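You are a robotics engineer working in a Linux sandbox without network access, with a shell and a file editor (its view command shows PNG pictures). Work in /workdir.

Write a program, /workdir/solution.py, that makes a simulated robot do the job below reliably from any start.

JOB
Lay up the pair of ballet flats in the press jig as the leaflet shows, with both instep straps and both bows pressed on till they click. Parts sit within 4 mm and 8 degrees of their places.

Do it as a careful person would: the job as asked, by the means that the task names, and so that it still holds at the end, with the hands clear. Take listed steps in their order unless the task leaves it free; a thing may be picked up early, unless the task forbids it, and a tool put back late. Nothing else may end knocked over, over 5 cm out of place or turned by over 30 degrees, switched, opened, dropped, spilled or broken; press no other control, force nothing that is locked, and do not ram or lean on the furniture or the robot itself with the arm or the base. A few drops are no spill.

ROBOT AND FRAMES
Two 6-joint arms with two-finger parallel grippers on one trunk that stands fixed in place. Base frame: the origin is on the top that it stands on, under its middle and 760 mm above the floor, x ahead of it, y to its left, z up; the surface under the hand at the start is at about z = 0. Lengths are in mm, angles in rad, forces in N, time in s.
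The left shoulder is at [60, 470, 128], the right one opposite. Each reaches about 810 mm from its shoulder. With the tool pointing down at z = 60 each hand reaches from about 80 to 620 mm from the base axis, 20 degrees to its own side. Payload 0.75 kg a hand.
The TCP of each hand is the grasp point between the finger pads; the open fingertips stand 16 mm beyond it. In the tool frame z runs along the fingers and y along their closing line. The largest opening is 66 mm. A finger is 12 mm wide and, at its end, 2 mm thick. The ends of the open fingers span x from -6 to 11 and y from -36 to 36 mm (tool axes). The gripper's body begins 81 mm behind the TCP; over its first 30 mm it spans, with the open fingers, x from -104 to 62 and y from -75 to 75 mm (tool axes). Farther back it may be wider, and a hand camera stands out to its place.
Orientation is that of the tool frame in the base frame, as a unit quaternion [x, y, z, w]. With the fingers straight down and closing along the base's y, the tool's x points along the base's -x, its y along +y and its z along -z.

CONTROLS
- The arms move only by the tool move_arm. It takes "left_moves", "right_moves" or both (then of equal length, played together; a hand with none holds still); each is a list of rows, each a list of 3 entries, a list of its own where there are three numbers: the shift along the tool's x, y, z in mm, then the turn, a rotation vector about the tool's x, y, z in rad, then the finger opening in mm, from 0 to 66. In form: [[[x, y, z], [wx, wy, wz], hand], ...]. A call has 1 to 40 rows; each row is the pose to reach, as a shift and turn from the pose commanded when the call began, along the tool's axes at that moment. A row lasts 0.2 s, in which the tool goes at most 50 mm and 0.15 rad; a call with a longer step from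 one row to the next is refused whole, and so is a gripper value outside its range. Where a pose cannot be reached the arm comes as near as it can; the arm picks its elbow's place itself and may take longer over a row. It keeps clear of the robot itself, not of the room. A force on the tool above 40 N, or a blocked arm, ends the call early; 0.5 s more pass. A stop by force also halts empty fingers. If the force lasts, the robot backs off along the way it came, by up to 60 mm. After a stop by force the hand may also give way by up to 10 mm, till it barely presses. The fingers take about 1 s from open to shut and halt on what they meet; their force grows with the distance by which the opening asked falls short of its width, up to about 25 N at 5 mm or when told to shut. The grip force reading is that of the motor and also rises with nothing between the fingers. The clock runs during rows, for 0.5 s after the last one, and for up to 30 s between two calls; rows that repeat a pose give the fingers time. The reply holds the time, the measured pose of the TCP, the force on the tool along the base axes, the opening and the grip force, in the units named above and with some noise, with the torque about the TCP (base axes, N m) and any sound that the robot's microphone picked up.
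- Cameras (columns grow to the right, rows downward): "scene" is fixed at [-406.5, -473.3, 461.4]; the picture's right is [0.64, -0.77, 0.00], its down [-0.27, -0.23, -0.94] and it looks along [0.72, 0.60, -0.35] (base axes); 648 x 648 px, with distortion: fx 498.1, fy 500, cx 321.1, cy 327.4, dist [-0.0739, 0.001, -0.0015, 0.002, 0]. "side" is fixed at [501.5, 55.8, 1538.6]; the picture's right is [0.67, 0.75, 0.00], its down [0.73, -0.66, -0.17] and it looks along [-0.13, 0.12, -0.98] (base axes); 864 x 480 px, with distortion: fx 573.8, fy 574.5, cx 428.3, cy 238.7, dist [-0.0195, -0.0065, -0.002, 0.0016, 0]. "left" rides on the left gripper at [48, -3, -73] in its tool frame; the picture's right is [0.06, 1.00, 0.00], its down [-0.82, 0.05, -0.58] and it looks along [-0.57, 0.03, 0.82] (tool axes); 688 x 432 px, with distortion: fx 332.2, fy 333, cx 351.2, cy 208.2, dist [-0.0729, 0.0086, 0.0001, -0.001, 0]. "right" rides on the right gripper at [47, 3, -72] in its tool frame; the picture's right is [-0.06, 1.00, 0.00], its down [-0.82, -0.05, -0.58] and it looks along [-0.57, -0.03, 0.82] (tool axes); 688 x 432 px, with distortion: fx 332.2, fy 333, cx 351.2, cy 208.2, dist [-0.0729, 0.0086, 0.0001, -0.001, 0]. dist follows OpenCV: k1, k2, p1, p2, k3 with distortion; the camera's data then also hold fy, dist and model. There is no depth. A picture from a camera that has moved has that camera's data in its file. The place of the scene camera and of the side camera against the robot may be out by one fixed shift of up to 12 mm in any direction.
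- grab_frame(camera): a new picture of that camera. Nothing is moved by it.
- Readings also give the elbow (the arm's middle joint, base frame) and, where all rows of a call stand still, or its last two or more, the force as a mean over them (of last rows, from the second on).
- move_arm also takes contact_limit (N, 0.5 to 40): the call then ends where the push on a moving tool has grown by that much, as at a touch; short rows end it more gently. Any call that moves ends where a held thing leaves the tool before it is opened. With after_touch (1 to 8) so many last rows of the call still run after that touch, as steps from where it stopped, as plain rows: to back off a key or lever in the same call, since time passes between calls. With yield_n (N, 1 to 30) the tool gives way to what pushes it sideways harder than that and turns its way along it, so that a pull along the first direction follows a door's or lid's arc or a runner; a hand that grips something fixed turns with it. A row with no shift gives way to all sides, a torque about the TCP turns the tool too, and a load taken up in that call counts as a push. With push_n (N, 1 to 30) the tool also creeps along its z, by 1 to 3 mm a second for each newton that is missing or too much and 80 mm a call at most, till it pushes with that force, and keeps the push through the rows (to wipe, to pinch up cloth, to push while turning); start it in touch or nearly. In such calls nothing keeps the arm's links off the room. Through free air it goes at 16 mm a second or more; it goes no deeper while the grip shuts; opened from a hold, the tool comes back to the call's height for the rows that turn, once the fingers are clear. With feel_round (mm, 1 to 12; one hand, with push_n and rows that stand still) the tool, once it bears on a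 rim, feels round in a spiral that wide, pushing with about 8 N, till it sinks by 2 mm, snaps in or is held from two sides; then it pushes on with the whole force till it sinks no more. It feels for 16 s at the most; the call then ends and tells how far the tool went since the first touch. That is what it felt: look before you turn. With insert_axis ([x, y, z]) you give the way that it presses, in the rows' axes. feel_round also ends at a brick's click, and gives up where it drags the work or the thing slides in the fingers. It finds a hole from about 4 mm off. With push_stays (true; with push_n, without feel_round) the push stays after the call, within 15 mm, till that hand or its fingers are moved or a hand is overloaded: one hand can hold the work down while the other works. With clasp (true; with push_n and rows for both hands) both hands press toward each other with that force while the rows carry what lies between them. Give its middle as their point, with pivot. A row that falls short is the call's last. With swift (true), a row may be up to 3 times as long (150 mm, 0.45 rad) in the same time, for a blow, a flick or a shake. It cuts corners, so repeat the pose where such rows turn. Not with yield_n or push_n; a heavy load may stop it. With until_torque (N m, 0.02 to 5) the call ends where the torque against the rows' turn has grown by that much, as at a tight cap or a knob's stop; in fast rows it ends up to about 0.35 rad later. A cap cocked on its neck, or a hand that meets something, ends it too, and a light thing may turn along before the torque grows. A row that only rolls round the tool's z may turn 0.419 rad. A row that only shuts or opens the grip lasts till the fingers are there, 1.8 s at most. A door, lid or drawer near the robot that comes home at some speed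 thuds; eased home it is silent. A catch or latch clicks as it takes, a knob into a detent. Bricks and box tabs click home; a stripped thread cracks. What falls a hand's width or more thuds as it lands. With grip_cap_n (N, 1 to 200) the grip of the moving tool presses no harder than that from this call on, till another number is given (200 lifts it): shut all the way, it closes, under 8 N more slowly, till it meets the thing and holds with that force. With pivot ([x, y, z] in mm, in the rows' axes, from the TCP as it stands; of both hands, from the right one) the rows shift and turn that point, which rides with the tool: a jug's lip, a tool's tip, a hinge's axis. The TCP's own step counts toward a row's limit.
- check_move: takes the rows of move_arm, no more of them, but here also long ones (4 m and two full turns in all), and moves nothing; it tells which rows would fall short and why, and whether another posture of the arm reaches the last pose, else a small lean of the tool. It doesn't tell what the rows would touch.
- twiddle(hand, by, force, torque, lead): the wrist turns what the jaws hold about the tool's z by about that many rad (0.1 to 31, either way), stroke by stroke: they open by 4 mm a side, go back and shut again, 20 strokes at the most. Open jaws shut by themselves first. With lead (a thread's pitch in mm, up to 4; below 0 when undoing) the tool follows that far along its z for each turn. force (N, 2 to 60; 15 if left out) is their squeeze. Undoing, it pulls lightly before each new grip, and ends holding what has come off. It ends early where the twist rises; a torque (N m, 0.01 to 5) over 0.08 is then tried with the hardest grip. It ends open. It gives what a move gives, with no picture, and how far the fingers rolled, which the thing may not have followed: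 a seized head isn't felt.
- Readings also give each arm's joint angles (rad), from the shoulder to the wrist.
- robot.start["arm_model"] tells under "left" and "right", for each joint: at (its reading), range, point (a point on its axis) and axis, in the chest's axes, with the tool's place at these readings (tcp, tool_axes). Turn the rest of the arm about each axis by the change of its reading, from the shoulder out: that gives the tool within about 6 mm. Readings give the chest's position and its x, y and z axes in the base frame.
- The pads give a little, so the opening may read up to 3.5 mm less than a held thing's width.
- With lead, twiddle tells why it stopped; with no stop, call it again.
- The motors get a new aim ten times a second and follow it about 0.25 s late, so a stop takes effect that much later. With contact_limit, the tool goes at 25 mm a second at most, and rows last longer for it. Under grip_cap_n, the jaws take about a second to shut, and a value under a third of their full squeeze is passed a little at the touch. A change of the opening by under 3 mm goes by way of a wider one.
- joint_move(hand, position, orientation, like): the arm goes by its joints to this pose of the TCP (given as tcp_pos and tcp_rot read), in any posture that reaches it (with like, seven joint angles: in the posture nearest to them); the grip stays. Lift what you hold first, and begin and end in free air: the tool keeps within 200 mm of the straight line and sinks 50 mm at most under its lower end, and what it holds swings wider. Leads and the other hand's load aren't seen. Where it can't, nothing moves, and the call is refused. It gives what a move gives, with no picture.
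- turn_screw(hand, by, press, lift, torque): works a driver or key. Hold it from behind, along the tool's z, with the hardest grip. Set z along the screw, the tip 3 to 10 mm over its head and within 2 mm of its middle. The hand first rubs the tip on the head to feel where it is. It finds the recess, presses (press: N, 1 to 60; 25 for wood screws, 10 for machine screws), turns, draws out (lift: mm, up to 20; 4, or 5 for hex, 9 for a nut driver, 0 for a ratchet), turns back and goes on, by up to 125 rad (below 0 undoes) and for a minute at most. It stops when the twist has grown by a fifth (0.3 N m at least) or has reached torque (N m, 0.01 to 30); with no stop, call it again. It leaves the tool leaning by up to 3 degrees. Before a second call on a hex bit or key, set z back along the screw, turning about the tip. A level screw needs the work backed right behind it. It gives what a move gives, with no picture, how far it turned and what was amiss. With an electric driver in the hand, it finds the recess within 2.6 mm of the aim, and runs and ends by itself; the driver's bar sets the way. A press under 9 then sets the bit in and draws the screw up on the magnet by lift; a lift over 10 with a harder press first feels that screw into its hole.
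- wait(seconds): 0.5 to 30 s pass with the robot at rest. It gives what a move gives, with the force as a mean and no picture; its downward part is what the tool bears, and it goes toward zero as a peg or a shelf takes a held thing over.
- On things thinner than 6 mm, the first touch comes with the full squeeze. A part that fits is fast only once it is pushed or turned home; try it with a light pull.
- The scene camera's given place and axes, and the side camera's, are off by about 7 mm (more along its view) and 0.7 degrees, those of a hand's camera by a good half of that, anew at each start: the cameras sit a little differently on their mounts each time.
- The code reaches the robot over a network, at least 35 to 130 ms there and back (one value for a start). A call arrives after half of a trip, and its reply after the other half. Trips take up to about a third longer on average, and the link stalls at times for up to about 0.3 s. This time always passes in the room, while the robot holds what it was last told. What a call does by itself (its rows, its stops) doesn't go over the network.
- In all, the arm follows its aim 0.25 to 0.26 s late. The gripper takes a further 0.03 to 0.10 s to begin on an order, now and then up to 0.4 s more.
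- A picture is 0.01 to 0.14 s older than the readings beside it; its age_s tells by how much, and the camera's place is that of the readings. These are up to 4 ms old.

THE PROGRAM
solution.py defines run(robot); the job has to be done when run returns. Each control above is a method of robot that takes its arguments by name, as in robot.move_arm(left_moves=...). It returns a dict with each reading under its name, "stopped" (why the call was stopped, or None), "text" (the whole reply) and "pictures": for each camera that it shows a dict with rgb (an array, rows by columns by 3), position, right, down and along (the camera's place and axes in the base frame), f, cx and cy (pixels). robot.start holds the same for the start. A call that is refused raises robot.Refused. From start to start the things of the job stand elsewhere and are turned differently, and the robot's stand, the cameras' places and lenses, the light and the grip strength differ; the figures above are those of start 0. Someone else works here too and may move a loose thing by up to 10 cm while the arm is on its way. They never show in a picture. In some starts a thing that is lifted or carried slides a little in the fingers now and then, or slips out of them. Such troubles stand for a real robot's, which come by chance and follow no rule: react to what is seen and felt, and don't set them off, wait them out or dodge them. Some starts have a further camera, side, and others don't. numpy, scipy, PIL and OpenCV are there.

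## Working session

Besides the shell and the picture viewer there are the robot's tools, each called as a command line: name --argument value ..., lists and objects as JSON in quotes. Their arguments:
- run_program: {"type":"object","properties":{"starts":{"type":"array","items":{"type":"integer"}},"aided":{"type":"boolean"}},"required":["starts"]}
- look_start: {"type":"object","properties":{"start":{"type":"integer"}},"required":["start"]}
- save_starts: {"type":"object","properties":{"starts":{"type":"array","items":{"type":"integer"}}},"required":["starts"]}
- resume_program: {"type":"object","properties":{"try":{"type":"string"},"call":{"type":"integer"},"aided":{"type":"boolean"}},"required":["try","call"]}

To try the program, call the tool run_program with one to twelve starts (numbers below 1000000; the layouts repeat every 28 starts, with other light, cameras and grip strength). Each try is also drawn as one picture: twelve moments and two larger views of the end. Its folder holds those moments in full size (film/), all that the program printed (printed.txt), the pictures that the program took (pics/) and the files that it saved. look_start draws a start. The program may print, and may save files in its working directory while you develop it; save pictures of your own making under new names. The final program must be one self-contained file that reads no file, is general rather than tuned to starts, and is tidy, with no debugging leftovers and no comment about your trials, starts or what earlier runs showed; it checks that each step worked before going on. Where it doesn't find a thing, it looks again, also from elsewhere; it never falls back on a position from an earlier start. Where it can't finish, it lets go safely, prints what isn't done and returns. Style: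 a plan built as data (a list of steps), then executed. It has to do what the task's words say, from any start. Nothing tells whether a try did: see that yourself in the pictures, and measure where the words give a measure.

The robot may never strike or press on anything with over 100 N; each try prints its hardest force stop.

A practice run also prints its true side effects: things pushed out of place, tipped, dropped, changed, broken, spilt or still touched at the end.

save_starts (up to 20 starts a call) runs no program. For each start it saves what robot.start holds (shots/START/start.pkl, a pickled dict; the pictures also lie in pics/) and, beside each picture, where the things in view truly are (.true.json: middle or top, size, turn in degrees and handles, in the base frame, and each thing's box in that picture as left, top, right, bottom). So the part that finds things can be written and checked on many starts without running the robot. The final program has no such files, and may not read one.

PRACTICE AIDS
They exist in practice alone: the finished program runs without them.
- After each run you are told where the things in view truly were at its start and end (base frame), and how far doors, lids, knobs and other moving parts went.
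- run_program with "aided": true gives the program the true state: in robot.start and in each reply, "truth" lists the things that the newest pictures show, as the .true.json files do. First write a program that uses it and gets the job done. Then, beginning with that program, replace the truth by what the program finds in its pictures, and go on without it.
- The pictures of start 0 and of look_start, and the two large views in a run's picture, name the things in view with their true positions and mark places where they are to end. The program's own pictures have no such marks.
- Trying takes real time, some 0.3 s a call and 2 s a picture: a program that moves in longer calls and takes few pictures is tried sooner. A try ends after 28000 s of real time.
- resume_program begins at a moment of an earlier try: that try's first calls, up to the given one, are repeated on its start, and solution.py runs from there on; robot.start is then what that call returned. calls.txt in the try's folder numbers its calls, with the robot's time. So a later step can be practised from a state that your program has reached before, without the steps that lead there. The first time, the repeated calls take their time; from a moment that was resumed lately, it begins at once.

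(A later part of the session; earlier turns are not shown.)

```bash
cd /workdir; cat src/i_room.py src/j_arm.py src/k_grips.py
```

```text
# ---------------------------------------------------------------- room to move

# Balls (x, y, z, radius) that enclose the gripper's body, and the finger on its +y side when shut.
BODY_BALLS = np.array([(0, 50, -102, 32), (0, -50, -102, 32), (0, 0, -105, 38), (44, 0, -88, 24), (-76, 0, -110, 34),
                       (-42, 0, -122, 34), (0, 0, -150, 42), (0, 0, -200, 45)], float)
FINGER_BALLS = np.array([(3, 0.5, 13, 3), (2, 1.5, 4, 6), (0, 4, -10, 10), (0, 8, -28, 15), (0, 12, -56, 24)], float)
TRUNK = (((0, 0, 0), (0, 0, 70), 56), ((0, 0, 70), (-60, 0, 700), 36))
EASEL_DEPTH, EASEL_HEIGHT = 175.0, 266.0


def box_distance(points, low, high):
    beyond = np.maximum(low - points, points - high)
    return np.linalg.norm(np.maximum(beyond, 0), axis=1) + np.minimum(beyond.max(1), 0)


def rod_distance(points, start, end, radius):
    start, along = np.asarray(start, float), np.subtract(end, start)
    share = np.clip((points - start) @ along / (along @ along), 0, 1)
    return np.linalg.norm(points - start - share[:, None] * along, axis=1) - radius


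def thing_distance(thing, points):
    local = carry(inv(thing.pose), points)
    if thing.kind == "leaflet":
        before = local @ [-np.cos(LEAFLET_LEAN), 0, np.sin(LEAFLET_LEAN)]
        return np.maximum(before, box_distance(local, np.array([0, -212, 0]), np.array([EASEL_DEPTH, 212, EASEL_HEIGHT])))
    return box_distance(local, thing.points.min(0), thing.points.max(0))


def placed(T, balls):
    return np.c_[carry(T, balls[:, :3]), balls[:, 3]]


def finger_balls(opening):
    one = FINGER_BALLS + [0, opening / 2, 0, 0]
    return np.vstack([one, one * [1, -1, 1, 1]])


def load_balls(thing, T):
    """A thing's bounds as a grid of balls without size, for its pose T."""
    low, high = thing.points.min(0), thing.points.max(0)
    grid = np.meshgrid(*[np.linspace(a, b, 2 + int((b - a) / 45)) for a, b in zip(low, high)], 0)
    return placed(T, np.stack(grid, -1).reshape(-1, 4))


def link_balls(hand, q):
    _, (base, _, elbow, wrist, _, _), _ = linkage(hand, q)
    return ring(np.vstack([np.linspace(base, elbow, 5), np.linspace(elbow, wrist, 5)[1:-1]]), 42)


def room_among(things, balls):
    """The least distance between balls and things, or the bench."""
    distances = [balls[:, 2]] + [thing_distance(thing, balls[:, :3]) for thing in things]
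    return (np.min(distances, axis=0) - balls[:, 3]).min()


def room_in_cell(world, hand, balls):
    """The least distance between a hand's balls and what stands tall: the trunk, the arm's own base, the easel."""
    base = shoulder(hand) * [1, 1, 0]
    distances = [rod_distance(balls[:, :3], *rod) for rod in TRUNK + ((base, base + [0, 0, 120], 58),)]
    distances += [thing_distance(thing, balls[:, :3]) for thing in world.things if thing.kind == "leaflet"]
    return (np.min(distances, axis=0) - balls[:, 3]).min()


def room_for_arm(world, hand, q, extra):
    """The same for a whole arm at these joint readings, with further balls given in its tool's frame."""
    balls = placed(world.tool(hand, q), np.vstack([BODY_BALLS, extra]))
    return room_in_cell(world, hand, np.vstack([balls, link_balls(hand, q + world.errors[hand][:6])[4:]]))


# ---------------------------------------------------------------- moving an arm

FINGERTIP = np.array([3.0, 0.0, 15.7])
WIDE_OPEN = 66.0
RUN_UP = np.array([0.016, 0.02, 0.02, 0.03, 0.02, 0.03])


class Mishap(Exception):
    """A step did not go as it should, and may be tried again."""


def down(x, y, z, yaw=0.0, tilt=0.0):
    """A pose with the fingers downwards; the camera looks towards the yaw, and the tilt swings the tips that way."""
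    return pose((x, y, z), rot_z(yaw) @ rot_y(-tilt) @ TOOL_DOWN)


def raised(T, by):
    return pose(T[:3, 3] + [0, 0, by], T[:3, :3])


class Arm:
    """One arm. Its joints stick and lag, so exact poses are always approached the same way, from above."""

    def __init__(self, robot, world, hand):
        self.robot, self.world, self.hand = robot, world, hand
        self.load, self.parked, self.clicks = None, False, 0
        self.read(robot.start)
        self.given_mount = inv(self.reading) @ given_pose(robot.start["pictures"][hand])
        self.command, self.lag = self.q, np.array([0, 0.004, 0.002, 0.003, 0.003, 0.002])

    def read(self, reply):
        rotation = Rotation.from_quat(reply[self.hand + "_tcp_rot"]).as_matrix()
        self.reading = pose(reply[self.hand + "_tcp_pos"], rotation)
        self.q = inverse(self.hand, self.reading)
        self.width = reply[self.hand + "_gripper_width"]
        self.push = reply[self.hand + "_wrist_force"][2]
        self.clicks += "click" in reply["text"].lower()

    @property
    def tool(self):
        return self.world.tool(self.hand, self.q)

    def joints(self, T):
        q = self.world.joints(self.hand, T)
        if joint_room(q) < -0.02:
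            raise Mishap(f"a pose is out of the {self.hand} arm's reach")
        return q

    def set_opening(self, opening):
        row = [[0, 0, 0], [0, 0, 0], float(np.clip(opening, 0, WIDE_OPEN))]
        self.read(self.robot.move_arm(**{self.hand + "_moves": [row]}))

    def send(self, q):
        T = forward(self.hand, q)
        try:
            reply = self.robot.joint_move(hand=self.hand, position=T[:3, 3].tolist(), like=np.insert(q, 2, 0).tolist(),
                                          orientation=Rotation.from_matrix(T[:3, :3]).as_quat().tolist())
        except self.robot.Refused as refusal:
            raise Mishap(f"a move was refused ({refusal})") from None
        self.read(reply)
        self.command, self.parked = q, False
        if reply["stopped"]:
            self.command = self.q
            raise Mishap(f"a move was stopped ({reply['stopped']})")

    def within_reach(self, T, radius=None):
        """The joint readings for a pose in free air, drawn towards the middle of the arm's range as far as need be."""
        out = T[:2, 3] - shoulder(self.hand)[:2]
        distance = np.linalg.norm(out)
        for r in np.linspace(min(distance, radius or distance), 300, 30):
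            q = self.world.joints(self.hand, pose([*(T[:2, 3] + out * (r / distance - 1)), T[2, 3]], T[:3, :3]))
            if q is not None:
                q[5] = np.clip(q[5], JOINT_LOW[5] + 0.01, JOINT_HIGH[5] - 0.01)
                if joint_room(q) > 0:
                    return q
        return None

    def room_on_way(self, start, end):
        """For postures along a move by the joints: by how much each keeps clear of everything."""
        balls = finger_balls(WIDE_OPEN if self.load is None else self.width)
        if self.load:
            balls = np.vstack([balls, load_balls(self.load, self.load.pose)])
        things = [thing for thing in self.world.things if not thing.holder]
        postures = np.linspace(start, end, 2 + int(np.abs(end - start).max() / 0.07))
        return np.array([min(room_for_arm(self.world, self.hand, q, balls) + 10,
                             room_among(things, placed(self.world.tool(self.hand, q), balls))) for q in postures])

    def way_is_clear(self, start, end, margin=22.0):
        room = self.room_on_way(start, end)
        ramp = np.arange(len(room)) * 5.0 - 3
        return (room >= np.minimum(margin, np.minimum(room[0] + ramp, room[-1] + ramp[::-1]))).all()

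    def travel(self, goal):
        """Goes to these joint readings by the lowest way that is clear."""
        start = self.q
        if self.way_is_clear(start, goal):
            return self.send(goal)
        ends = [self.world.tool(self.hand, q) for q in (start, goal)]
        for height, radius in ((100, None), (130, None), (170, None), (150, 380), (230, 380), (300, 300), (340, 240)):
            first, last = (self.within_reach(raised(T, max(height - T[2, 3], 0)), radius) for T in ends)
            if first is None or last is None:
                continue
            for way in ([last], [first], [first, last]):
                if all(self.way_is_clear(a, b) for a, b in zip([start] + way, way + [goal])):
                    for q in way + [goal]:
                        self.send(q)
                    return None
        raise Mishap(f"the {self.hand} arm finds no clear way")

    def go_near(self, T):
        goal = self.within_reach(T)
        if goal is None:
            raise Mishap(f"a pose is out of the {self.hand} arm's reach")
        self.travel(goal)

    def approach(self, T, from_afar=False):
        """Comes down to a pose with a short run-up in every joint, and learns by how much the joints lag there."""
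        q = self.joints(T)
        back = np.linalg.solve(jacobian(self.hand, q), np.r_[T[2, :3], 0, 0, 0]) * 25
        back[[0, 3, 5]] = 0
        back = np.clip(np.where(back < 0, -1, 1) * np.maximum(np.abs(back), RUN_UP), -0.15, 0.15)
        (self.travel if from_afar else self.send)(q + back - self.lag)
        self.send(q - self.lag)
        self.read(self.robot.wait(seconds=0.8))
        self.lag += (1.0 if from_afar else 0.7) * (self.q - self.command - self.lag)

    def lower(self, T, tolerance=None):
        """Goes straight down to a pose; with a tolerance, again till its height is met that well."""
        extra = 0.0
        for _ in range(4):
            self.send(self.joints(raised(T, extra)) - self.lag)
            miss = self.tool[2, 3] - T[2, 3]
            if tolerance is None or abs(miss) < tolerance:
                break
            extra = np.clip(extra - 0.8 * miss, -4, 4)
            self.rise(12)

    def rise(self, by):
        """Goes straight up, asking for as much more as the joints' friction swallows."""
        goal = self.within_reach(raised(self.world.tool(self.hand, self.command + self.lag), by + 12))
        if goal is None:
            raise Mishap(f"the {self.hand} arm cannot rise")
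        self.send(goal - self.lag)

    def park(self):
        if not self.parked:
            self.go_near(down(260, 470 * SIDE[self.hand], 300))
            self.parked = True


# ---------------------------------------------------------------- where parts go and how they are held

# For each kind: what it lies on, its place there for the left shoe, and the height below which no fingertip can go.
Seat = collections.namedtuple("Seat", "base x y z stop")
SEATS = {
    "heel": Seat("jig", NEST[0] - 70, NEST[1], PLATE_TOP, RIM_TOP + 0.5),
    "sole": Seat("jig", NEST[0], NEST[1], 18.0, PAD_TOP),
    "shank": Seat("sole", -18.9, -0.3, 3.2, SOLE_FLOOR),
    "cushion": Seat("sole", 41.1, -0.4, 3.2, SOLE_FLOOR),
    "insole": Seat("sole", 0, 0, SOLE_FLOOR, 12.9),
    "gel": Seat("insole", -67.4, 0, 0, 2.7),
    "upper": Seat("sole", 0, 0, 9.3, 14),
    "strap": Seat("upper", -12, 1.7, 18.3, 18.3),
    "bow": Seat("upper", 50.9, -2.2, 31.4, 28),
}

# Where the fingertips go on a left part, the turn of their closing line from its y, and the width that they meet.
# The first grip of each kind serves for laying it in; the others only for fetching it from an awkward place.
Grip = collections.namedtuple("Grip", "x y z turn width")
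GRIPS = {
    "heel": [Grip(7, 0, 3.2, 0, 45.6), Grip(0, 0, 2.5, np.pi / 2, 49.6)],
    "sole": [Grip(-25, 1.8, 3.0, 0.03, 50.4)],
    "shank": [Grip(0, 0, -0.5, 0, 11.4), Grip(0, 0, -0.5, np.pi / 2, 54)],
    "cushion": [Grip(0, 0, 0.6, 0, 33.6), Grip(0, 0, 0.3, np.pi / 2, 41.9)],
    "insole": [Grip(-25, 1.8, 0.0, 0.03, 43.1)],
    "gel": [Grip(0, 0, 2.4, 0, 23.1), Grip(0, 0, 1.5, np.pi / 2, 28.9)],
    "upper": [Grip(-30, 1.4, 10.0, 0.02, 42.0)],
    "strap": [Grip(0, 0, 4.0, 0, 54.8), Grip(0, 0, 24, np.pi / 2, 11.8)],
    "bow": [Grip(0, 0, 1.5, 0, 36.3)],
}
TILTS = np.radians([0, 8, -8, 16, -16, 26, -26])
Hold = collections.namedtuple("Hold", "cost arm grip tool")


def seat_on(base, kind, side):
    seat = SEATS[kind]
    return base.pose @ flat(seat.x, seat.y * side, seat.z)


def tool_on_part(thing, grip, flip, tilt):
    """The tool's pose in the part's frame."""
    lowest = max(grip.z, 0.2 - thing.pose[2, 3]) + 5 * abs(np.sin(tilt))
    return down(grip.x, grip.y * thing.side, lowest, grip.turn * thing.side + flip, tilt) @ pose(-FINGERTIP)


def holds_of(arm, thing, grips):
    """The ways in which an arm could take hold of a thing where it lies, each with a cost."""
    holds = []
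    for grip in grips:
        for flip in (0, np.pi):
            for tilt in TILTS:
                tool = tool_on_part(thing, grip, flip, tilt)
                cost = 6 * abs(tilt) + pose_cost(arm, thing, thing.pose @ tool, grip.width + 12)
                if cost < np.inf:
                    holds.append(Hold(cost, arm, grip, tool))
    return holds


def pose_cost(arm, thing, T, opening, among_things=True):
    """How awkward a pose of the tool is: near the end of the arm's range, or close to other things."""
    world, hand = arm.world, arm.hand
    q, above = world.joints(hand, T), world.joints(hand, raised(T, 40))
    if min(joint_room(q), joint_room(above)) < 0.03:
        return np.inf
    fingers = finger_balls(min(opening, WIDE_OPEN))
    room = min(room_for_arm(world, hand, posture, fingers) for posture in (q, above))
    if room < 4:
        return np.inf
    cost = (max(30 - room, 0) / 12) ** 2 + max(1.0 - q[2], 0) * 2 + max(q[2] - 2.5, 0) * 2
    if among_things:
        balls = placed(T, np.vstack([fingers, BODY_BALLS]))
        for other in world.things:
            if other is not thing and other.kind != "tray" and gap(other.pose, T) < 250:
                cost += max(2 - (thing_distance(other, balls[:, :3]) - balls[:, 3]).min(), 0) / 4
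    return cost


def turned_ways(kind):
    return [flat(0, 0, 0, turn) for turn in ((0, np.pi) if kind in SAME_TURNED_ROUND else (0,))]


def best_transfer(arms, thing, target, grips):
    """The cheapest hold with which one of the arms can bring a thing to a target, and the target's turn for it."""
    options = []
    for arm in arms:
        for hold in holds_of(arm, thing, grips):
            for turn in turned_ways(thing.kind):
                T = target @ turn @ hold.tool
                looking_back = (inv(target) @ T)[0, 0] > 0
                cost = hold.cost + pose_cost(arm, thing, T, hold.grip.width + 12, False) + 0.8 * looking_back
                if cost < np.inf:
                    options.append((hold._replace(cost=cost), turn))
    return min(options, key=lambda option: option[0].cost, default=None)


def misfit(thing, T, target):
    """For a thing at T: how far its corners lie from their places in plan, and how high above them."""
    corners = carry(inv(target) @ T, load_balls(thing, np.eye(4))[:, :3]) - load_balls(thing, np.eye(4))[:, :3]
    return np.linalg.norm(corners[:, :2], axis=1).max(), corners[:, 2].max()


def best_relay(arms, thing, target):
    """A free spot on the bench to which one arm can bring a thing, and from which one can bring it to its target."""
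    world, grip = arms[0].world, GRIPS[thing.kind][0]
    others = [other for other in world.things if other is not thing]
    fetchers = [arm for arm in arms if holds_of(arm, thing, GRIPS[thing.kind])]
    layers = [arm for arm in arms if pose_cost(arm, thing, target @ tool_on_part(thing, grip, 0, 0), 0, False) < np.inf]
    if not fetchers or not layers:
        raise Mishap(f"the {thing.kind} is out of reach")
    users = [arm for arm in fetchers if arm in layers][:1] or [fetchers[0], layers[0]]
    spots = []
    for x in range(70, 451, 20):
        for y in range(-600, 601, 20):
            distances = [np.hypot(*(shoulder(arm.hand)[:2] - (x, y))) for arm in users]
            if 220 < min(distances) and max(distances) < 570:
                for yaw in np.radians([0, 90, 180, 270]):
                    spot = flat(x, y, 0, yaw) @ flat(-grip.x, 0)
                    balls = placed(spot, np.vstack([load_balls(thing, np.eye(4)), placed(
                        tool_on_part(thing, grip, 0, 0), finger_balls(grip.width + 12))]))
                    room = min(room_in_cell(world, users[0].hand, balls),
                               min((thing_distance(other, balls[:, :3]) - balls[:, 3]).min() for other in others))
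                    if room > 6:
                        spots.append((max(45 - room, 0) / 10 + max(distances) / 60, spot))
    options = []
    for cost, spot in sorted(spots, key=lambda entry: entry[0])[:24]:
        first = best_transfer(users[:1], thing, spot, GRIPS[thing.kind])
        with world.supposing():
            thing.pose = spot
            second = best_transfer(users[-1:], thing, target, [grip])
        if first and second:
            options.append((cost + first[0].cost + second[0].cost, spot, *first))
    if not options:
        raise Mishap(f"there is no free spot at which to hand the {thing.kind} over")
    return min(options, key=lambda option: option[0])[1:]
```

```bash
cd /workdir; cat src/l_worker.py src/z_plan.py; cat mk.py devwrap.py lg.sh ov.py rp.py ed.py
```

```text
# ---------------------------------------------------------------- the work

HOVER = 15.0
NUDGED = spread(0.3, 0.1, 0.002, 0.003)
SLID = spread(2.5, 1.5, 0.04, 0.04)
SHIFTED = spread(7, 1, 0.02, 0.15)


class Worker:
    def __init__(self, robot):
        self.robot, self.world, self.dice = robot, World(), np.random.default_rng(1)
        self.arms = {hand: Arm(robot, self.world, hand) for hand in HANDS}
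        self.casts, self.laid = {}, {}

    def known(self, kind):
        return [thing for thing in self.world.things if thing.kind == kind and thing not in self.laid.values()]

    def use(self, arm):
        """Gets the other arm out of the way."""
        for other in self.arms.values():
            if other is not arm:
                other.park()
        return arm

    # ------------------------------------------------------------ looking

    def snap(self, arm):
        return self.robot.grab_frame(camera=arm.hand)["pictures"][arm.hand]

    def sight_of(self, arm, picture, opening):
        q = inverse(arm.hand, picture.given_pose @ inv(arm.given_mount))
        return Sight(self.world, arm.hand, q, picture, opening, self.dice)

    def look(self, arm, but=()):
        """Takes a picture, and with the known things in it makes sure of where the hand is."""
        sight = self.sight_of(arm, Picture(self.snap(arm), self.casts[arm.hand]), arm.width)
        arm.q = sight.q
        sight.follow_all(but)
        return sight

    def look_round(self, arm):
        """Takes pictures all round an arm's base and of the middle of the bench, and finds the camera's mount."""
        side, shots = SIDE[arm.hand], []
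        views = [down(*shoulder(arm.hand)[:2] + 190 * np.array([np.cos(b), np.sin(b)]), 325, b, -0.21)
                 for b in np.radians([-35, -70, -105, 0, 35, 70, 105]) * side]
        views[3:3] = [down(230, 130 * side, 200, -0.44 * side), down(310, 190 * side, 170, -1.4 * side)]
        for T in views:
            arm.go_near(T)
            shots.append((self.snap(arm), arm.width))
        arm.set_opening(30)
        shots.append((self.snap(arm), arm.width))
        arm.set_opening(WIDE_OPEN)
        self.casts[arm.hand] = cast = np.median([unit(Picture.bench_colour(data["rgb"])) for data, _ in shots], 0)
        pictures = [(Picture(data, cast), opening) for data, opening in shots]
        fingers = [(pictures[k][0], Marks.of_fingers(pictures[k][1])) for k in (5, -1)]
        self.world.mounts[arm.hand], _ = fit_mount(fingers, arm.given_mount)
        return [self.sight_of(arm, *entry) for entry in pictures[:-1]]

    def survey(self):
        for arm in self.arms.values():
            arm.rise(max(290 - arm.tool[2, 3], 10))
            arm.park()
        take_stock([sight for arm in self.arms.values() for sight in self.look_round(self.use(arm))])
        for kind in ("jig", "leaflet"):
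            self.find(kind, 1)

    def view_of(self, arm, point, height):
        out = point[:2] - shoulder(arm.hand)[:2]
        distance = np.linalg.norm(out)
        r = np.clip(distance - 0.3 * height + 25, 170, 640 - 0.65 * height)
        tilt = np.clip(np.arctan2(distance - r + 48, height + 73) - 0.32, -0.3, 0.3)
        return down(*shoulder(arm.hand)[:2] + out * r / distance, height, np.arctan2(out[1], out[0]), tilt)

    def nearest_arm(self, point):
        return self.arms["left" if point[1] > 0 else "right"]

    def search_views(self, side, around):
        """Ever more views of the bench: first round a place where a thing was, then of all that the arms can reach."""
        if around is not None:
            arm = self.nearest_arm(around)
            yield arm, self.view_of(arm, around, 240)
            for angle in np.arange(4) * np.pi / 2:
                yield arm, self.view_of(arm, around + 85 * np.array([np.cos(angle), np.sin(angle), 0]), 170)
        for hand in HANDS[::side]:
            for radius, bearings in ((500, range(-100, 61, 20)), (270, range(105, -106, -35))):
                for b in np.radians(bearings) * SIDE[hand]:
                    point = shoulder(hand) + radius * np.array([np.cos(b), np.sin(b), 0])
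                    yield self.arms[hand], self.view_of(self.arms[hand], point, 180)

    def loose_one(self, kind, side):
        things = [thing for thing in self.known(kind) if thing.side == side or kind not in HANDED]
        return max(things, key=lambda thing: thing.pose[1, 3] * side, default=None)

    def find(self, kind, side, around=None):
        """A thing of this kind that is not laid yet; where none is known, it is searched for."""
        views = self.search_views(side, around)
        before = self.known(kind) if around is not None else []
        while self.loose_one(kind, side) is None or self.known(kind) == before:
            arm, T = next(views, (None, None))
            if arm is None:
                break
            with contextlib.suppress(Mishap):
                self.use(arm).go_near(T)
                sight = self.look(arm)
                discover([sight], kind) or discover([sight], kind, astray=True)
        if self.loose_one(kind, side) is None:
            raise Mishap(f"no {kind} is to be seen")
        return self.loose_one(kind, side)

    def inspect(self, arm, thing, T, *doubts):
        """Looks at a thing from above the tool's pose T, and drawn back so that all of it shows."""
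        size = np.ptp(thing.points[:, 0])
        arm.go_near(raised(T, 45 + 0.3 * size) @ pose((10 + 0.25 * size, 0, 0)))
        sight = self.look(arm, [thing])
        return sight.follow(thing, *doubts)

    def lose(self, thing):
        """Drops a thing from the map and searches for it round where it was."""
        around = thing.pose[:3, 3]
        self.world.forget(thing)
        self.find(thing.kind, thing.side if thing.kind in HANDED else int(np.sign(around[1]) or 1), around)
        raise Mishap(f"the {thing.kind} was not where it had been")

    # ------------------------------------------------------------ picking up and putting down

    def pick(self, thing, hold):
        arm, grip = self.use(hold.arm), hold.grip
        if not self.inspect(arm, thing, thing.pose @ hold.tool, SLID, SHIFTED):
            self.lose(thing)
        over = max(thing.points[:, 2].max() - grip.z, 0) + HOVER - 3
        arm.approach(raised(thing.pose @ hold.tool, over), from_afar=True)
        if not self.look(arm, [thing]).follow(thing, SLID):
            self.lose(thing)
        for _ in range(4):
            if misfit(thing, arm.tool @ inv(hold.tool), thing.pose)[0] < 1.2:
                break
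            arm.approach(raised(thing.pose @ hold.tool, over))
        arm.set_opening(grip.width + 12)
        arm.lower(raised(thing.pose @ hold.tool, 0.8), tolerance=0.7)
        arm.set_opening(0)
        if not -4.5 < arm.width - grip.width < 2.5:
            self.world.loosen(thing, SLID)
            raise Mishap(f"the fingers closed to {arm.width:.0f} mm on the {thing.kind}")
        self.world.take(arm.hand, arm.q, thing)
        arm.load, arm.held_width = thing, arm.width
        self.centre_between_fingers(thing, hold)
        arm.rise(35)

    def centre_between_fingers(self, thing, hold):
        across = int(hold.grip.turn > 1)
        squeezed, held = spread(0.4, 0.3, 0.015, 0.05), spread(50, 50, 1, 0.015)
        squeezed[1 - across], held[1 - across], held[3 + across] = 2.0, 0.4, 0.02
        self.world.loosen(thing, squeezed)
        self.world.pin(thing, inv(hold.tool), held)

    def check_load(self, arm):
        if arm.width < arm.held_width - 4:
            raise Mishap(f"the {arm.load.kind} slipped out of the fingers")

    def look_with_load(self, arm):
        self.check_load(arm)
        if not self.look(arm).follow(arm.load, SLID, SHIFTED):
            raise Mishap(f"the {arm.load.kind} does not show in the fingers")

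    def put(self, arm, target, floor):
        """Brings the load onto a target and down till it, or the fingertips at the height floor, can go no lower."""
        thing = arm.load

        def goal():
            T = target() @ inv(thing.pose)
            tips = carry(T, FINGERTIP + [[-5, 0, 0], [5, 0, 0]])
            return raised(T, max(floor() - tips[:, 2].min(), 0))

        def miss():
            return misfit(thing, arm.tool @ thing.pose, target())[0]

        arm.go_near(raised(goal(), 70) @ pose((25, 0, 0)))
        self.look_with_load(arm)
        arm.approach(raised(goal(), HOVER), from_afar=True)
        for attempt in range(3):
            self.look_with_load(arm)
            for turn in range(6):
                if miss() < 0.45 + 0.06 * turn:
                    break
                arm.approach(raised(goal(), HOVER))
            arm.lower(goal())
            self.check_load(arm)
            self.look(arm).follow(thing)
            if miss() < 1.2 + 0.3 * attempt:
                return
            arm.rise(HOVER)
            arm.approach(raised(goal(), HOVER))
        raise Mishap(f"the {thing.kind} does not come to its place")

    def release(self, arm):
        thing, arm.load = arm.load, None
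        if thing:
            self.world.leave(arm.hand, arm.q, thing)
        arm.set_opening(arm.width + 10)
        arm.rise(30)
        arm.set_opening(WIDE_OPEN)

    def press_home(self, arm):
        """Presses the load down, a little harder each time, till it clicks."""
        start, clicks = self.world.tool(arm.hand, arm.command + arm.lag), arm.clicks
        for depth in (3, 6, 9, 12, 15, 18):
            arm.lower(raised(start, -depth))
            if arm.clicks > clicks:
                break
        arm.lower(raised(start, 3))
        return arm.clicks > clicks

    def settle_in_map(self, thing, T):
        """Moves a thing that was let go down to where it should have come to rest."""
        thing.pose = raised(thing.pose, T[2, 3] - thing.pose[2, 3])
        self.world.loosen(thing, spread(0.8, 0.6, 0.02, 0.02))

    def relay(self, thing, target):
        """Sets a thing down on a free spot from which an arm can bring it to its target."""
        spot, hold, turn = best_relay(list(self.arms.values()), thing, target)
        self.pick(thing, hold)
        self.put(hold.arm, lambda: spot @ turn, lambda: 0.3)
        self.release(hold.arm)
        self.settle_in_map(thing, spot)

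    def lay(self, kind, side):
        seat = SEATS[kind]
        base = self.laid.get((seat.base, side)) or self.find(seat.base, side)
        thing = self.find(kind, side)
        choice = best_transfer(self.arms.values(), thing, seat_on(base, kind, side), GRIPS[kind][:1])
        if choice is None:
            self.relay(thing, seat_on(base, kind, side))
            choice = best_transfer(self.arms.values(), thing, seat_on(base, kind, side), GRIPS[kind][:1])
        (hold, turn), arm = choice, choice[0].arm

        def target():
            return seat_on(base, kind, side) @ turn

        self.pick(thing, hold)
        self.put(arm, target, lambda: target()[2, 3] - seat.z + seat.stop + 0.5)
        if kind in ("strap", "bow"):
            print("click", self.press_home(arm))
        self.release(arm)
        self.settle_in_map(thing, target())
        self.laid[kind, side] = thing
        seen = self.inspect(arm, thing, target() @ hold.tool, SLID)
        print("laid", kind, side, seen, misfit(thing, thing.pose, target()), pose_step(inv(target()) @ thing.pose))
        for covered in {"sole": ["heel"], "insole": ["shank", "cushion"]}.get(kind, []):
            self.laid.get((covered, side), thing).covered = True
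        thing.covered = False

    def recover(self):
        for arm in self.arms.values():
            if not arm.parked:
                with contextlib.suppress(Mishap):
                    self.release(arm)


# ---------------------------------------------------------------- the plan

PLAN = [(kind, side) for kind in ("heel", "sole", "shank", "cushion", "insole", "gel", "upper", "strap", "bow")
        for side in (1, -1)]


def do_step(worker, kind, side):
    for _ in range(3):
        try:
            worker.lay(kind, side)
            return True
        except Mishap as mishap:
            print(f"{kind}: {mishap}")
            worker.recover()
    return False


def run(robot):
    worker = Worker(robot)
    worker.survey()
    for kind, side in PLAN:
        if not do_step(worker, kind, side):
            print("not done:", kind, side)
            break
    for arm in worker.arms.values():
        arm.park()
import sys,glob
src=''.join(open(f).read() for f in sorted(glob.glob('/workdir/src/*.py')))
if sys.argv[1]=='final': open('/workdir/solution.py','w').write(src)
else:
    res=eval(sys.argv[2]) if len(sys.argv)>2 else None
    open('/workdir/solution.py','w').write(src+f'\nSTEPS={int(sys.argv[1])}\nRESUME={res!r}\n'+open('/workdir/devwrap.py').read())


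# ================= dev only
import pickle, time, os, sys, traceback
np.set_printoptions(precision=2, suppress=True, linewidth=220)
NAMES = {'low heel': 'heel', 'steel shank': 'shank', 'forefoot cushion': 'cushion', 'gel heel pad': 'gel', 'instep strap': 'strap', 'white bow': 'bow'}
class Spy:
    def __init__(s, robot):
        s.robot, s.start, s.Refused, s.log, s.n, s.truth, s.sight, s.npic = robot, robot.start, robot.Refused, [], 0, None, None, 0
        s.worker = None
    def __getattr__(s, name):
        if name.startswith('__'): raise AttributeError(name)
        def call(**kw):
            s.flush()
            s.n += 1
            try: r = getattr(s.robot, name)(**kw)
            except s.Refused as e:
                s.log.append((name, kw, str(e))); print('   REFUSED', s.n, name, e); raise
            if r.get('truth'): s.truth = r['truth']
            c = dict(r)
            if name == 'grab_frame':
                s.npic += 1
                c['pictures'] = {k: dict(v, rgb=cv2.imencode('.jpg', v['rgb'][..., ::-1], [1, 97, cv2.IMWRITE_JPEG_SAMPLING_FACTOR, cv2.IMWRITE_JPEG_SAMPLING_FACTOR_444])[1]) for k, v in r['pictures'].items()}
            else:
                extra = [l for l in r['text'].split('\n') if not l.startswith(('left_', 'right_', 'chest', 'clock', 'left joints', 'right joints', 'truth'))]
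                if extra or r['stopped']: print('   !!', s.n, name, r['stopped'], extra)
            s.log.append((name, kw, c))
            return r
        return call
    def flush(s):
        if s.sight is not None:
            S, n, tag = s.sight; s.sight = None
            print(f'   pic{n} c{s.n} {tag} ' + ' '.join(f"{t.kind}{'*' if t is S.load else ''}:{f.quality:.2f}/{f.count}/{f.surprise:.0f}/{f.jump:.0f}" for t, f in S.fits.items()))
            if DRAW: cv2.imwrite(f'o{n:03d}.jpg', overlay_of(S, f'{n} {tag}'), [1, 90])
def overlay_of(S, txt):
    im = np.ascontiguousarray(np.clip(S.picture.rgb[..., ::-1], 0, 255).astype(np.uint8))
    for t, f in S.fits.items():
        if f.count:
            for u in S.picture.pixels(carry(f.pose, f.marks.points))[::2]:
                cv2.circle(im, (int(u[0] * 8), int(u[1] * 8)), 5, (0, 255, 255) if t is S.load else (0, 255, 0), -1, cv2.LINE_AA, 3)
    im = cv2.rotate(im, cv2.ROTATE_180); cv2.putText(im, txt, (5, 20), 0, 0.6, (0, 255, 255), 2); return im
DRAW = True
VERBOSE = True
_look, _send, _lay, _open = Worker.look, Arm.send, Worker.lay, Arm.set_opening
def look(self, arm, *a, **k):
    S = _look(self, arm, *a, **k); S.load = arm.load; self.robot.sight = (S, self.robot.npic, sys._getframe(1).f_code.co_name + '<' + sys._getframe(2).f_code.co_name); return S
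def send(self, q):
    try: _send(self, q)
    finally:
        if VERBOSE and sys._getframe(1).f_code.co_name in ('lower', 'press_home', 'nudge'):
            T = self.tool; want = self.world.tool(self.hand, q + self.lag)
            print(f'     c{self.robot.n} {self.hand[0]} {sys._getframe(1).f_code.co_name:8s} tip', carry(T, FINGERTIP).round(1), 'off', (T[:3, 3] - want[:3, 3]).round(1), 'lag', ((self.q - q) * 1000).round().astype(int), f'F{self.push:.0f} w{self.width:.1f}')
def opening(self, w):
    T0 = self.tool; _open(self, w)
    if VERBOSE: print(f'     c{self.robot.n} open {w:.0f} -> {self.width:.1f} moved', (self.tool[:3, 3] - T0[:3, 3]).round(1), f'F{self.push:.0f}')
_appr = Arm.approach
def approach(self, T, *a, **k):
    _appr(self, T, *a, **k)
    if VERBOSE: print(f'     c{self.robot.n} approach off', (self.tool[:3, 3] - T[:3, 3]).round(1), 'yaw %.1f' % (1000 * wrap(heading(self.tool) - heading(T))), 'lag', (self.lag * 1000).round().astype(int))
Worker.look, Arm.send, Arm.set_opening, Arm.approach = look, send, opening, approach
def true_things(truth):
    out = []
    for t in truth or []:
        n = t['name']; k = NAMES.get(n) or n.split()[-1]
        out.append((k, t))
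    return out
def show_truth(w, kind, side):
    t = w.laid.get((kind, side))
    if t is None or not w.robot.truth: return
    c = [e for k, e in true_things(w.robot.truth) if k == kind]
    if c:
        e = min(c, key=lambda e: np.hypot(*(np.array(e['centre'][:2]) - t.pose[:2, 3])))
        print('   TRUE', kind, e['centre'], 'yaw', e['yaw'], 'tilt', e.get('tilt'), e.get('foot_top_z'), 'est', t.pose[:3, 3].round(1), '%.1f %.1f' % (np.degrees(heading(t.pose)), np.degrees(lean(t.pose))))
def dump(w):
    spy = w.robot
    w.robot = None
    for a in w.arms.values(): a.robot = None
    b = {'worker': {k: v for k, v in w.__dict__.items() if k not in ('world', 'arms', 'laid')},
         'world': {k: v for k, v in w.world.__dict__.items() if k != 'things'}, 'things': [t.__dict__ for t in w.world.things],
         'laid': {k: w.world.things.index(t) for k, t in w.laid.items() if t in w.world.things},
         'arms': {h: {k: v for k, v in a.__dict__.items() if k not in ('world', 'load')} for h, a in w.arms.items()}, 'n': spy.n, 'npic': spy.npic}
    b = pickle.dumps(b)
    w.robot = spy
    for a in w.arms.values(): a.robot = spy
    return b
def restore(w, b):
    b = pickle.loads(b); spy = w.robot
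    w.__dict__.update(b['worker']); w.world.__dict__.update(b['world']); w.world.things = []
    for d in b['things']:
        t = Thing(d['kind'], d['side'], d['pose']); t.__dict__.update(d); w.world.things.append(t)
    w.laid = {k: w.world.things[i] for k, i in b['laid'].items()}
    for h, a in w.arms.items(): a.__dict__.update(b['arms'][h]); a.robot = spy
    w.robot = spy; spy.n, spy.npic = b['n'], b['npic']
def run(robot):
    spy = Spy(robot); w = Worker(spy); snaps = {}; t0 = time.time(); plan = PLAN[:STEPS]
    try:
        if RESUME:
            restore(w, pickle.load(open(f'/workdir/runs/{RESUME[0]}/snaps.pkl', 'rb'))[RESUME[1]]); plan = plan[PLAN.index(RESUME[1]):]
            spy.log = [None] * spy.n
        else:
            w.survey()
            print('STOCK', *[f'{t.kind}({t.pose[0,3]:.0f},{t.pose[1,3]:.0f})q{t.quality:.2f}' for t in w.world.things])
        for kind, side in plan:
            spy.flush(); snaps[kind, side] = dump(w)
            print(f'STEP {kind} {side} call {spy.n} real {time.time() - t0:.0f} cpu {time.process_time():.0f}')
            ok = do_step(w, kind, side); spy.flush(); show_truth(w, kind, side)
            if not ok: print('not done', kind, side); break
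        for arm in w.arms.values(): arm.park()
        print(f'END call {spy.n} real {time.time() - t0:.0f} cpu {time.process_time():.0f}')
    except Exception:
        print(traceback.format_exc())
    finally:
        spy.flush()
        pickle.dump(snaps, open('snaps.pkl', 'wb'))
        pickle.dump(dict(start=dict(robot.start, pictures={h: dict(robot.start['pictures'][h], rgb=None) for h in HANDS if h in robot.start['pictures']}), log=spy.log), open('calls.pkl', 'wb'))
_print = print
_out = open('log.txt', 'w', buffering=1)
def print(*a, **k): _print(*a, **k, file=_out)
# lg.sh run from-pattern lines
f=$(ls -d runs/$1* | tail -1)/log.txt
awk -v p="$2" '$0~p{f=1} f' $f | sed -e 's/look_with_load/lwl/; s/np.float64//g; s/the commanded pose is now the measured one//g' | cut -c1-${4:-190} | head -${3:-80}
import sys,cv2,glob
from sheet import sheet
run=glob.glob('runs/'+sys.argv[1]+'*')[-1];idx=eval(sys.argv[2]);cols=int(sys.argv[3]) if len(sys.argv)>3 else 2;sc=float(sys.argv[4]) if len(sys.argv)>4 else 1
crop=eval(sys.argv[5]) if len(sys.argv)>5 else None
ims=[cv2.imread(f'{run}/o{i:03d}.jpg') for i in idx];ims=[i for i in ims if i is not None]
if crop: ims=[i[crop[1]:crop[3],crop[0]:crop[2]] for i in ims]
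sheet(ims,cols,'v/a.png',sc)
# offline replay of a dev run
import glob,pickle,sys,time,os,builtins
_src=''.join(open(f).read() for f in sorted(glob.glob('/workdir/src/*.py')))
_dev=open('/workdir/devwrap.py').read().split('_print = print')[0]
open('/workdir/_all.py','w').write(_src+'\n'+_dev)
exec(compile(_src+'\n'+_dev,'/workdir/_all.py','exec'))
from sheet import sheet
DRAW=False;VERBOSE=False
def rundir(name): return sorted(glob.glob(f'/workdir/runs/{name}*'))[-1]
def decode(r):
    r=dict(r)
    if r.get('pictures'): r['pictures']={k:dict(v,rgb=np.ascontiguousarray(cv2.imdecode(v['rgb'],1)[...,::-1])) for k,v in r['pictures'].items()}
    return r
class Done(BaseException): pass
class Fake:
    class Refused(Exception): pass
    def __init__(s,C,n=0): s.start=C['start'];s.log=C['log'];s.i=n
    def __getattr__(s,name):
        if name.startswith('__'): raise AttributeError(name)
        def call(**kw):
            if s.i>=len(s.log): raise Done
            if s.log[s.i][0]!=name:
                if name=='grab_frame':
                    while s.log[s.i][0]!=name: s.i+=1
                else: return s.last
            nm,k,r=s.log[s.i];s.i+=1
            if isinstance(r,str): raise s.Refused(r)
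            if name!='grab_frame': s.last=r
            return decode(r)
        return call
def state(name,step):
    d=rundir(name);C=pickle.load(open(d+'/calls.pkl','rb'));S=pickle.load(open(d+'/snaps.pkl','rb'))
    f=Fake(C);spy=Spy(f);w=Worker(spy);restore(w,S[step]);f.i=spy.n;return w,C
def sights_of(w,C,calls=None):
    """all pictures of a run as sights: {picture number: (sight, call index, truth)}"""
    out={};n=0;last=C['start']
    for i,e in enumerate(C['log']):
        if e is None: continue
        nm,kw,r=e
        if isinstance(r,str): continue
        if nm=='grab_frame':
            n+=1
            if calls is None or n in calls:
                h=kw['camera'];S=w.sight_of(w.arms[h],Picture(decode(r)['pictures'][h],w.casts[h]),last[h+'_gripper_width']);S.truth=r.get('truth');S.call=i+1;out[n]=S
        else: last=r
    return out
def zoom(S,things,box,k=4,wire=False,rot=True):
    x0,y0,x1,y1=box;W,H=S.picture.size
    im=np.clip(S.picture.rgb[...,::-1],0,255).astype(np.uint8)[::-1,::-1][y0:y1,x0:x1]
    im=cv2.resize(((im/255.)**.7*255).astype(np.uint8),None,fx=k,fy=k,interpolation=cv2.INTER_CUBIC)
    def px(p): return ((np.array([W-1,H-1])-S.picture.pixels(p)-[x0,y0])+.5)*k-.5
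    for t in things:
        T=S.expected(t)
        m=Marks.in_sight(S.picture,t.meshes,T,S.others(t),most=600)
        for u in px(carry(T,m.points)): cv2.circle(im,(int(u[0]*8),int(u[1]*8)),9,(0,255,0),-1,cv2.LINE_AA,3)
    return im
def sub(f,a,b):
    s=open(f).read();assert s.count(a)==1,(f,a,s.count(a));open(f,'w').write(s.replace(a,b))
```

```bash
cd /workdir; ls v | head -80; ls runs; ls start0 start0/pics; ls shots | head -40; du -sh runs shots v
```

```text
a.png
b.png
leaf.png
o0.png
o14.png
side0.png
side12.png
side18.png
side24.png
side6.png
003_start0
004_start0
005_start27
006_start27
007_start26
007_start27
008_start18
008_start23
008_start25
008_start26
009_start28
009_start29
009_start30
009_start31
009_start32
009_start33
009_start34
009_start35
009_start36
009_start37
010_start28
010_start34
011_start32
011_start34
011_start37
012_start32
012_start35
start0:
pics

start0/pics:
000_left.json
000_left.png
000_right.json
000_right.png
000_scene.json
000_scene.png
000_side.json
000_side.png
0
1
10
11
12
13
14
15
16
17
18
19
2
20
21
22
23
24
25
26
27
3
4
5
6
7
8
9
571M	runs
164M	shots
32M	v
```

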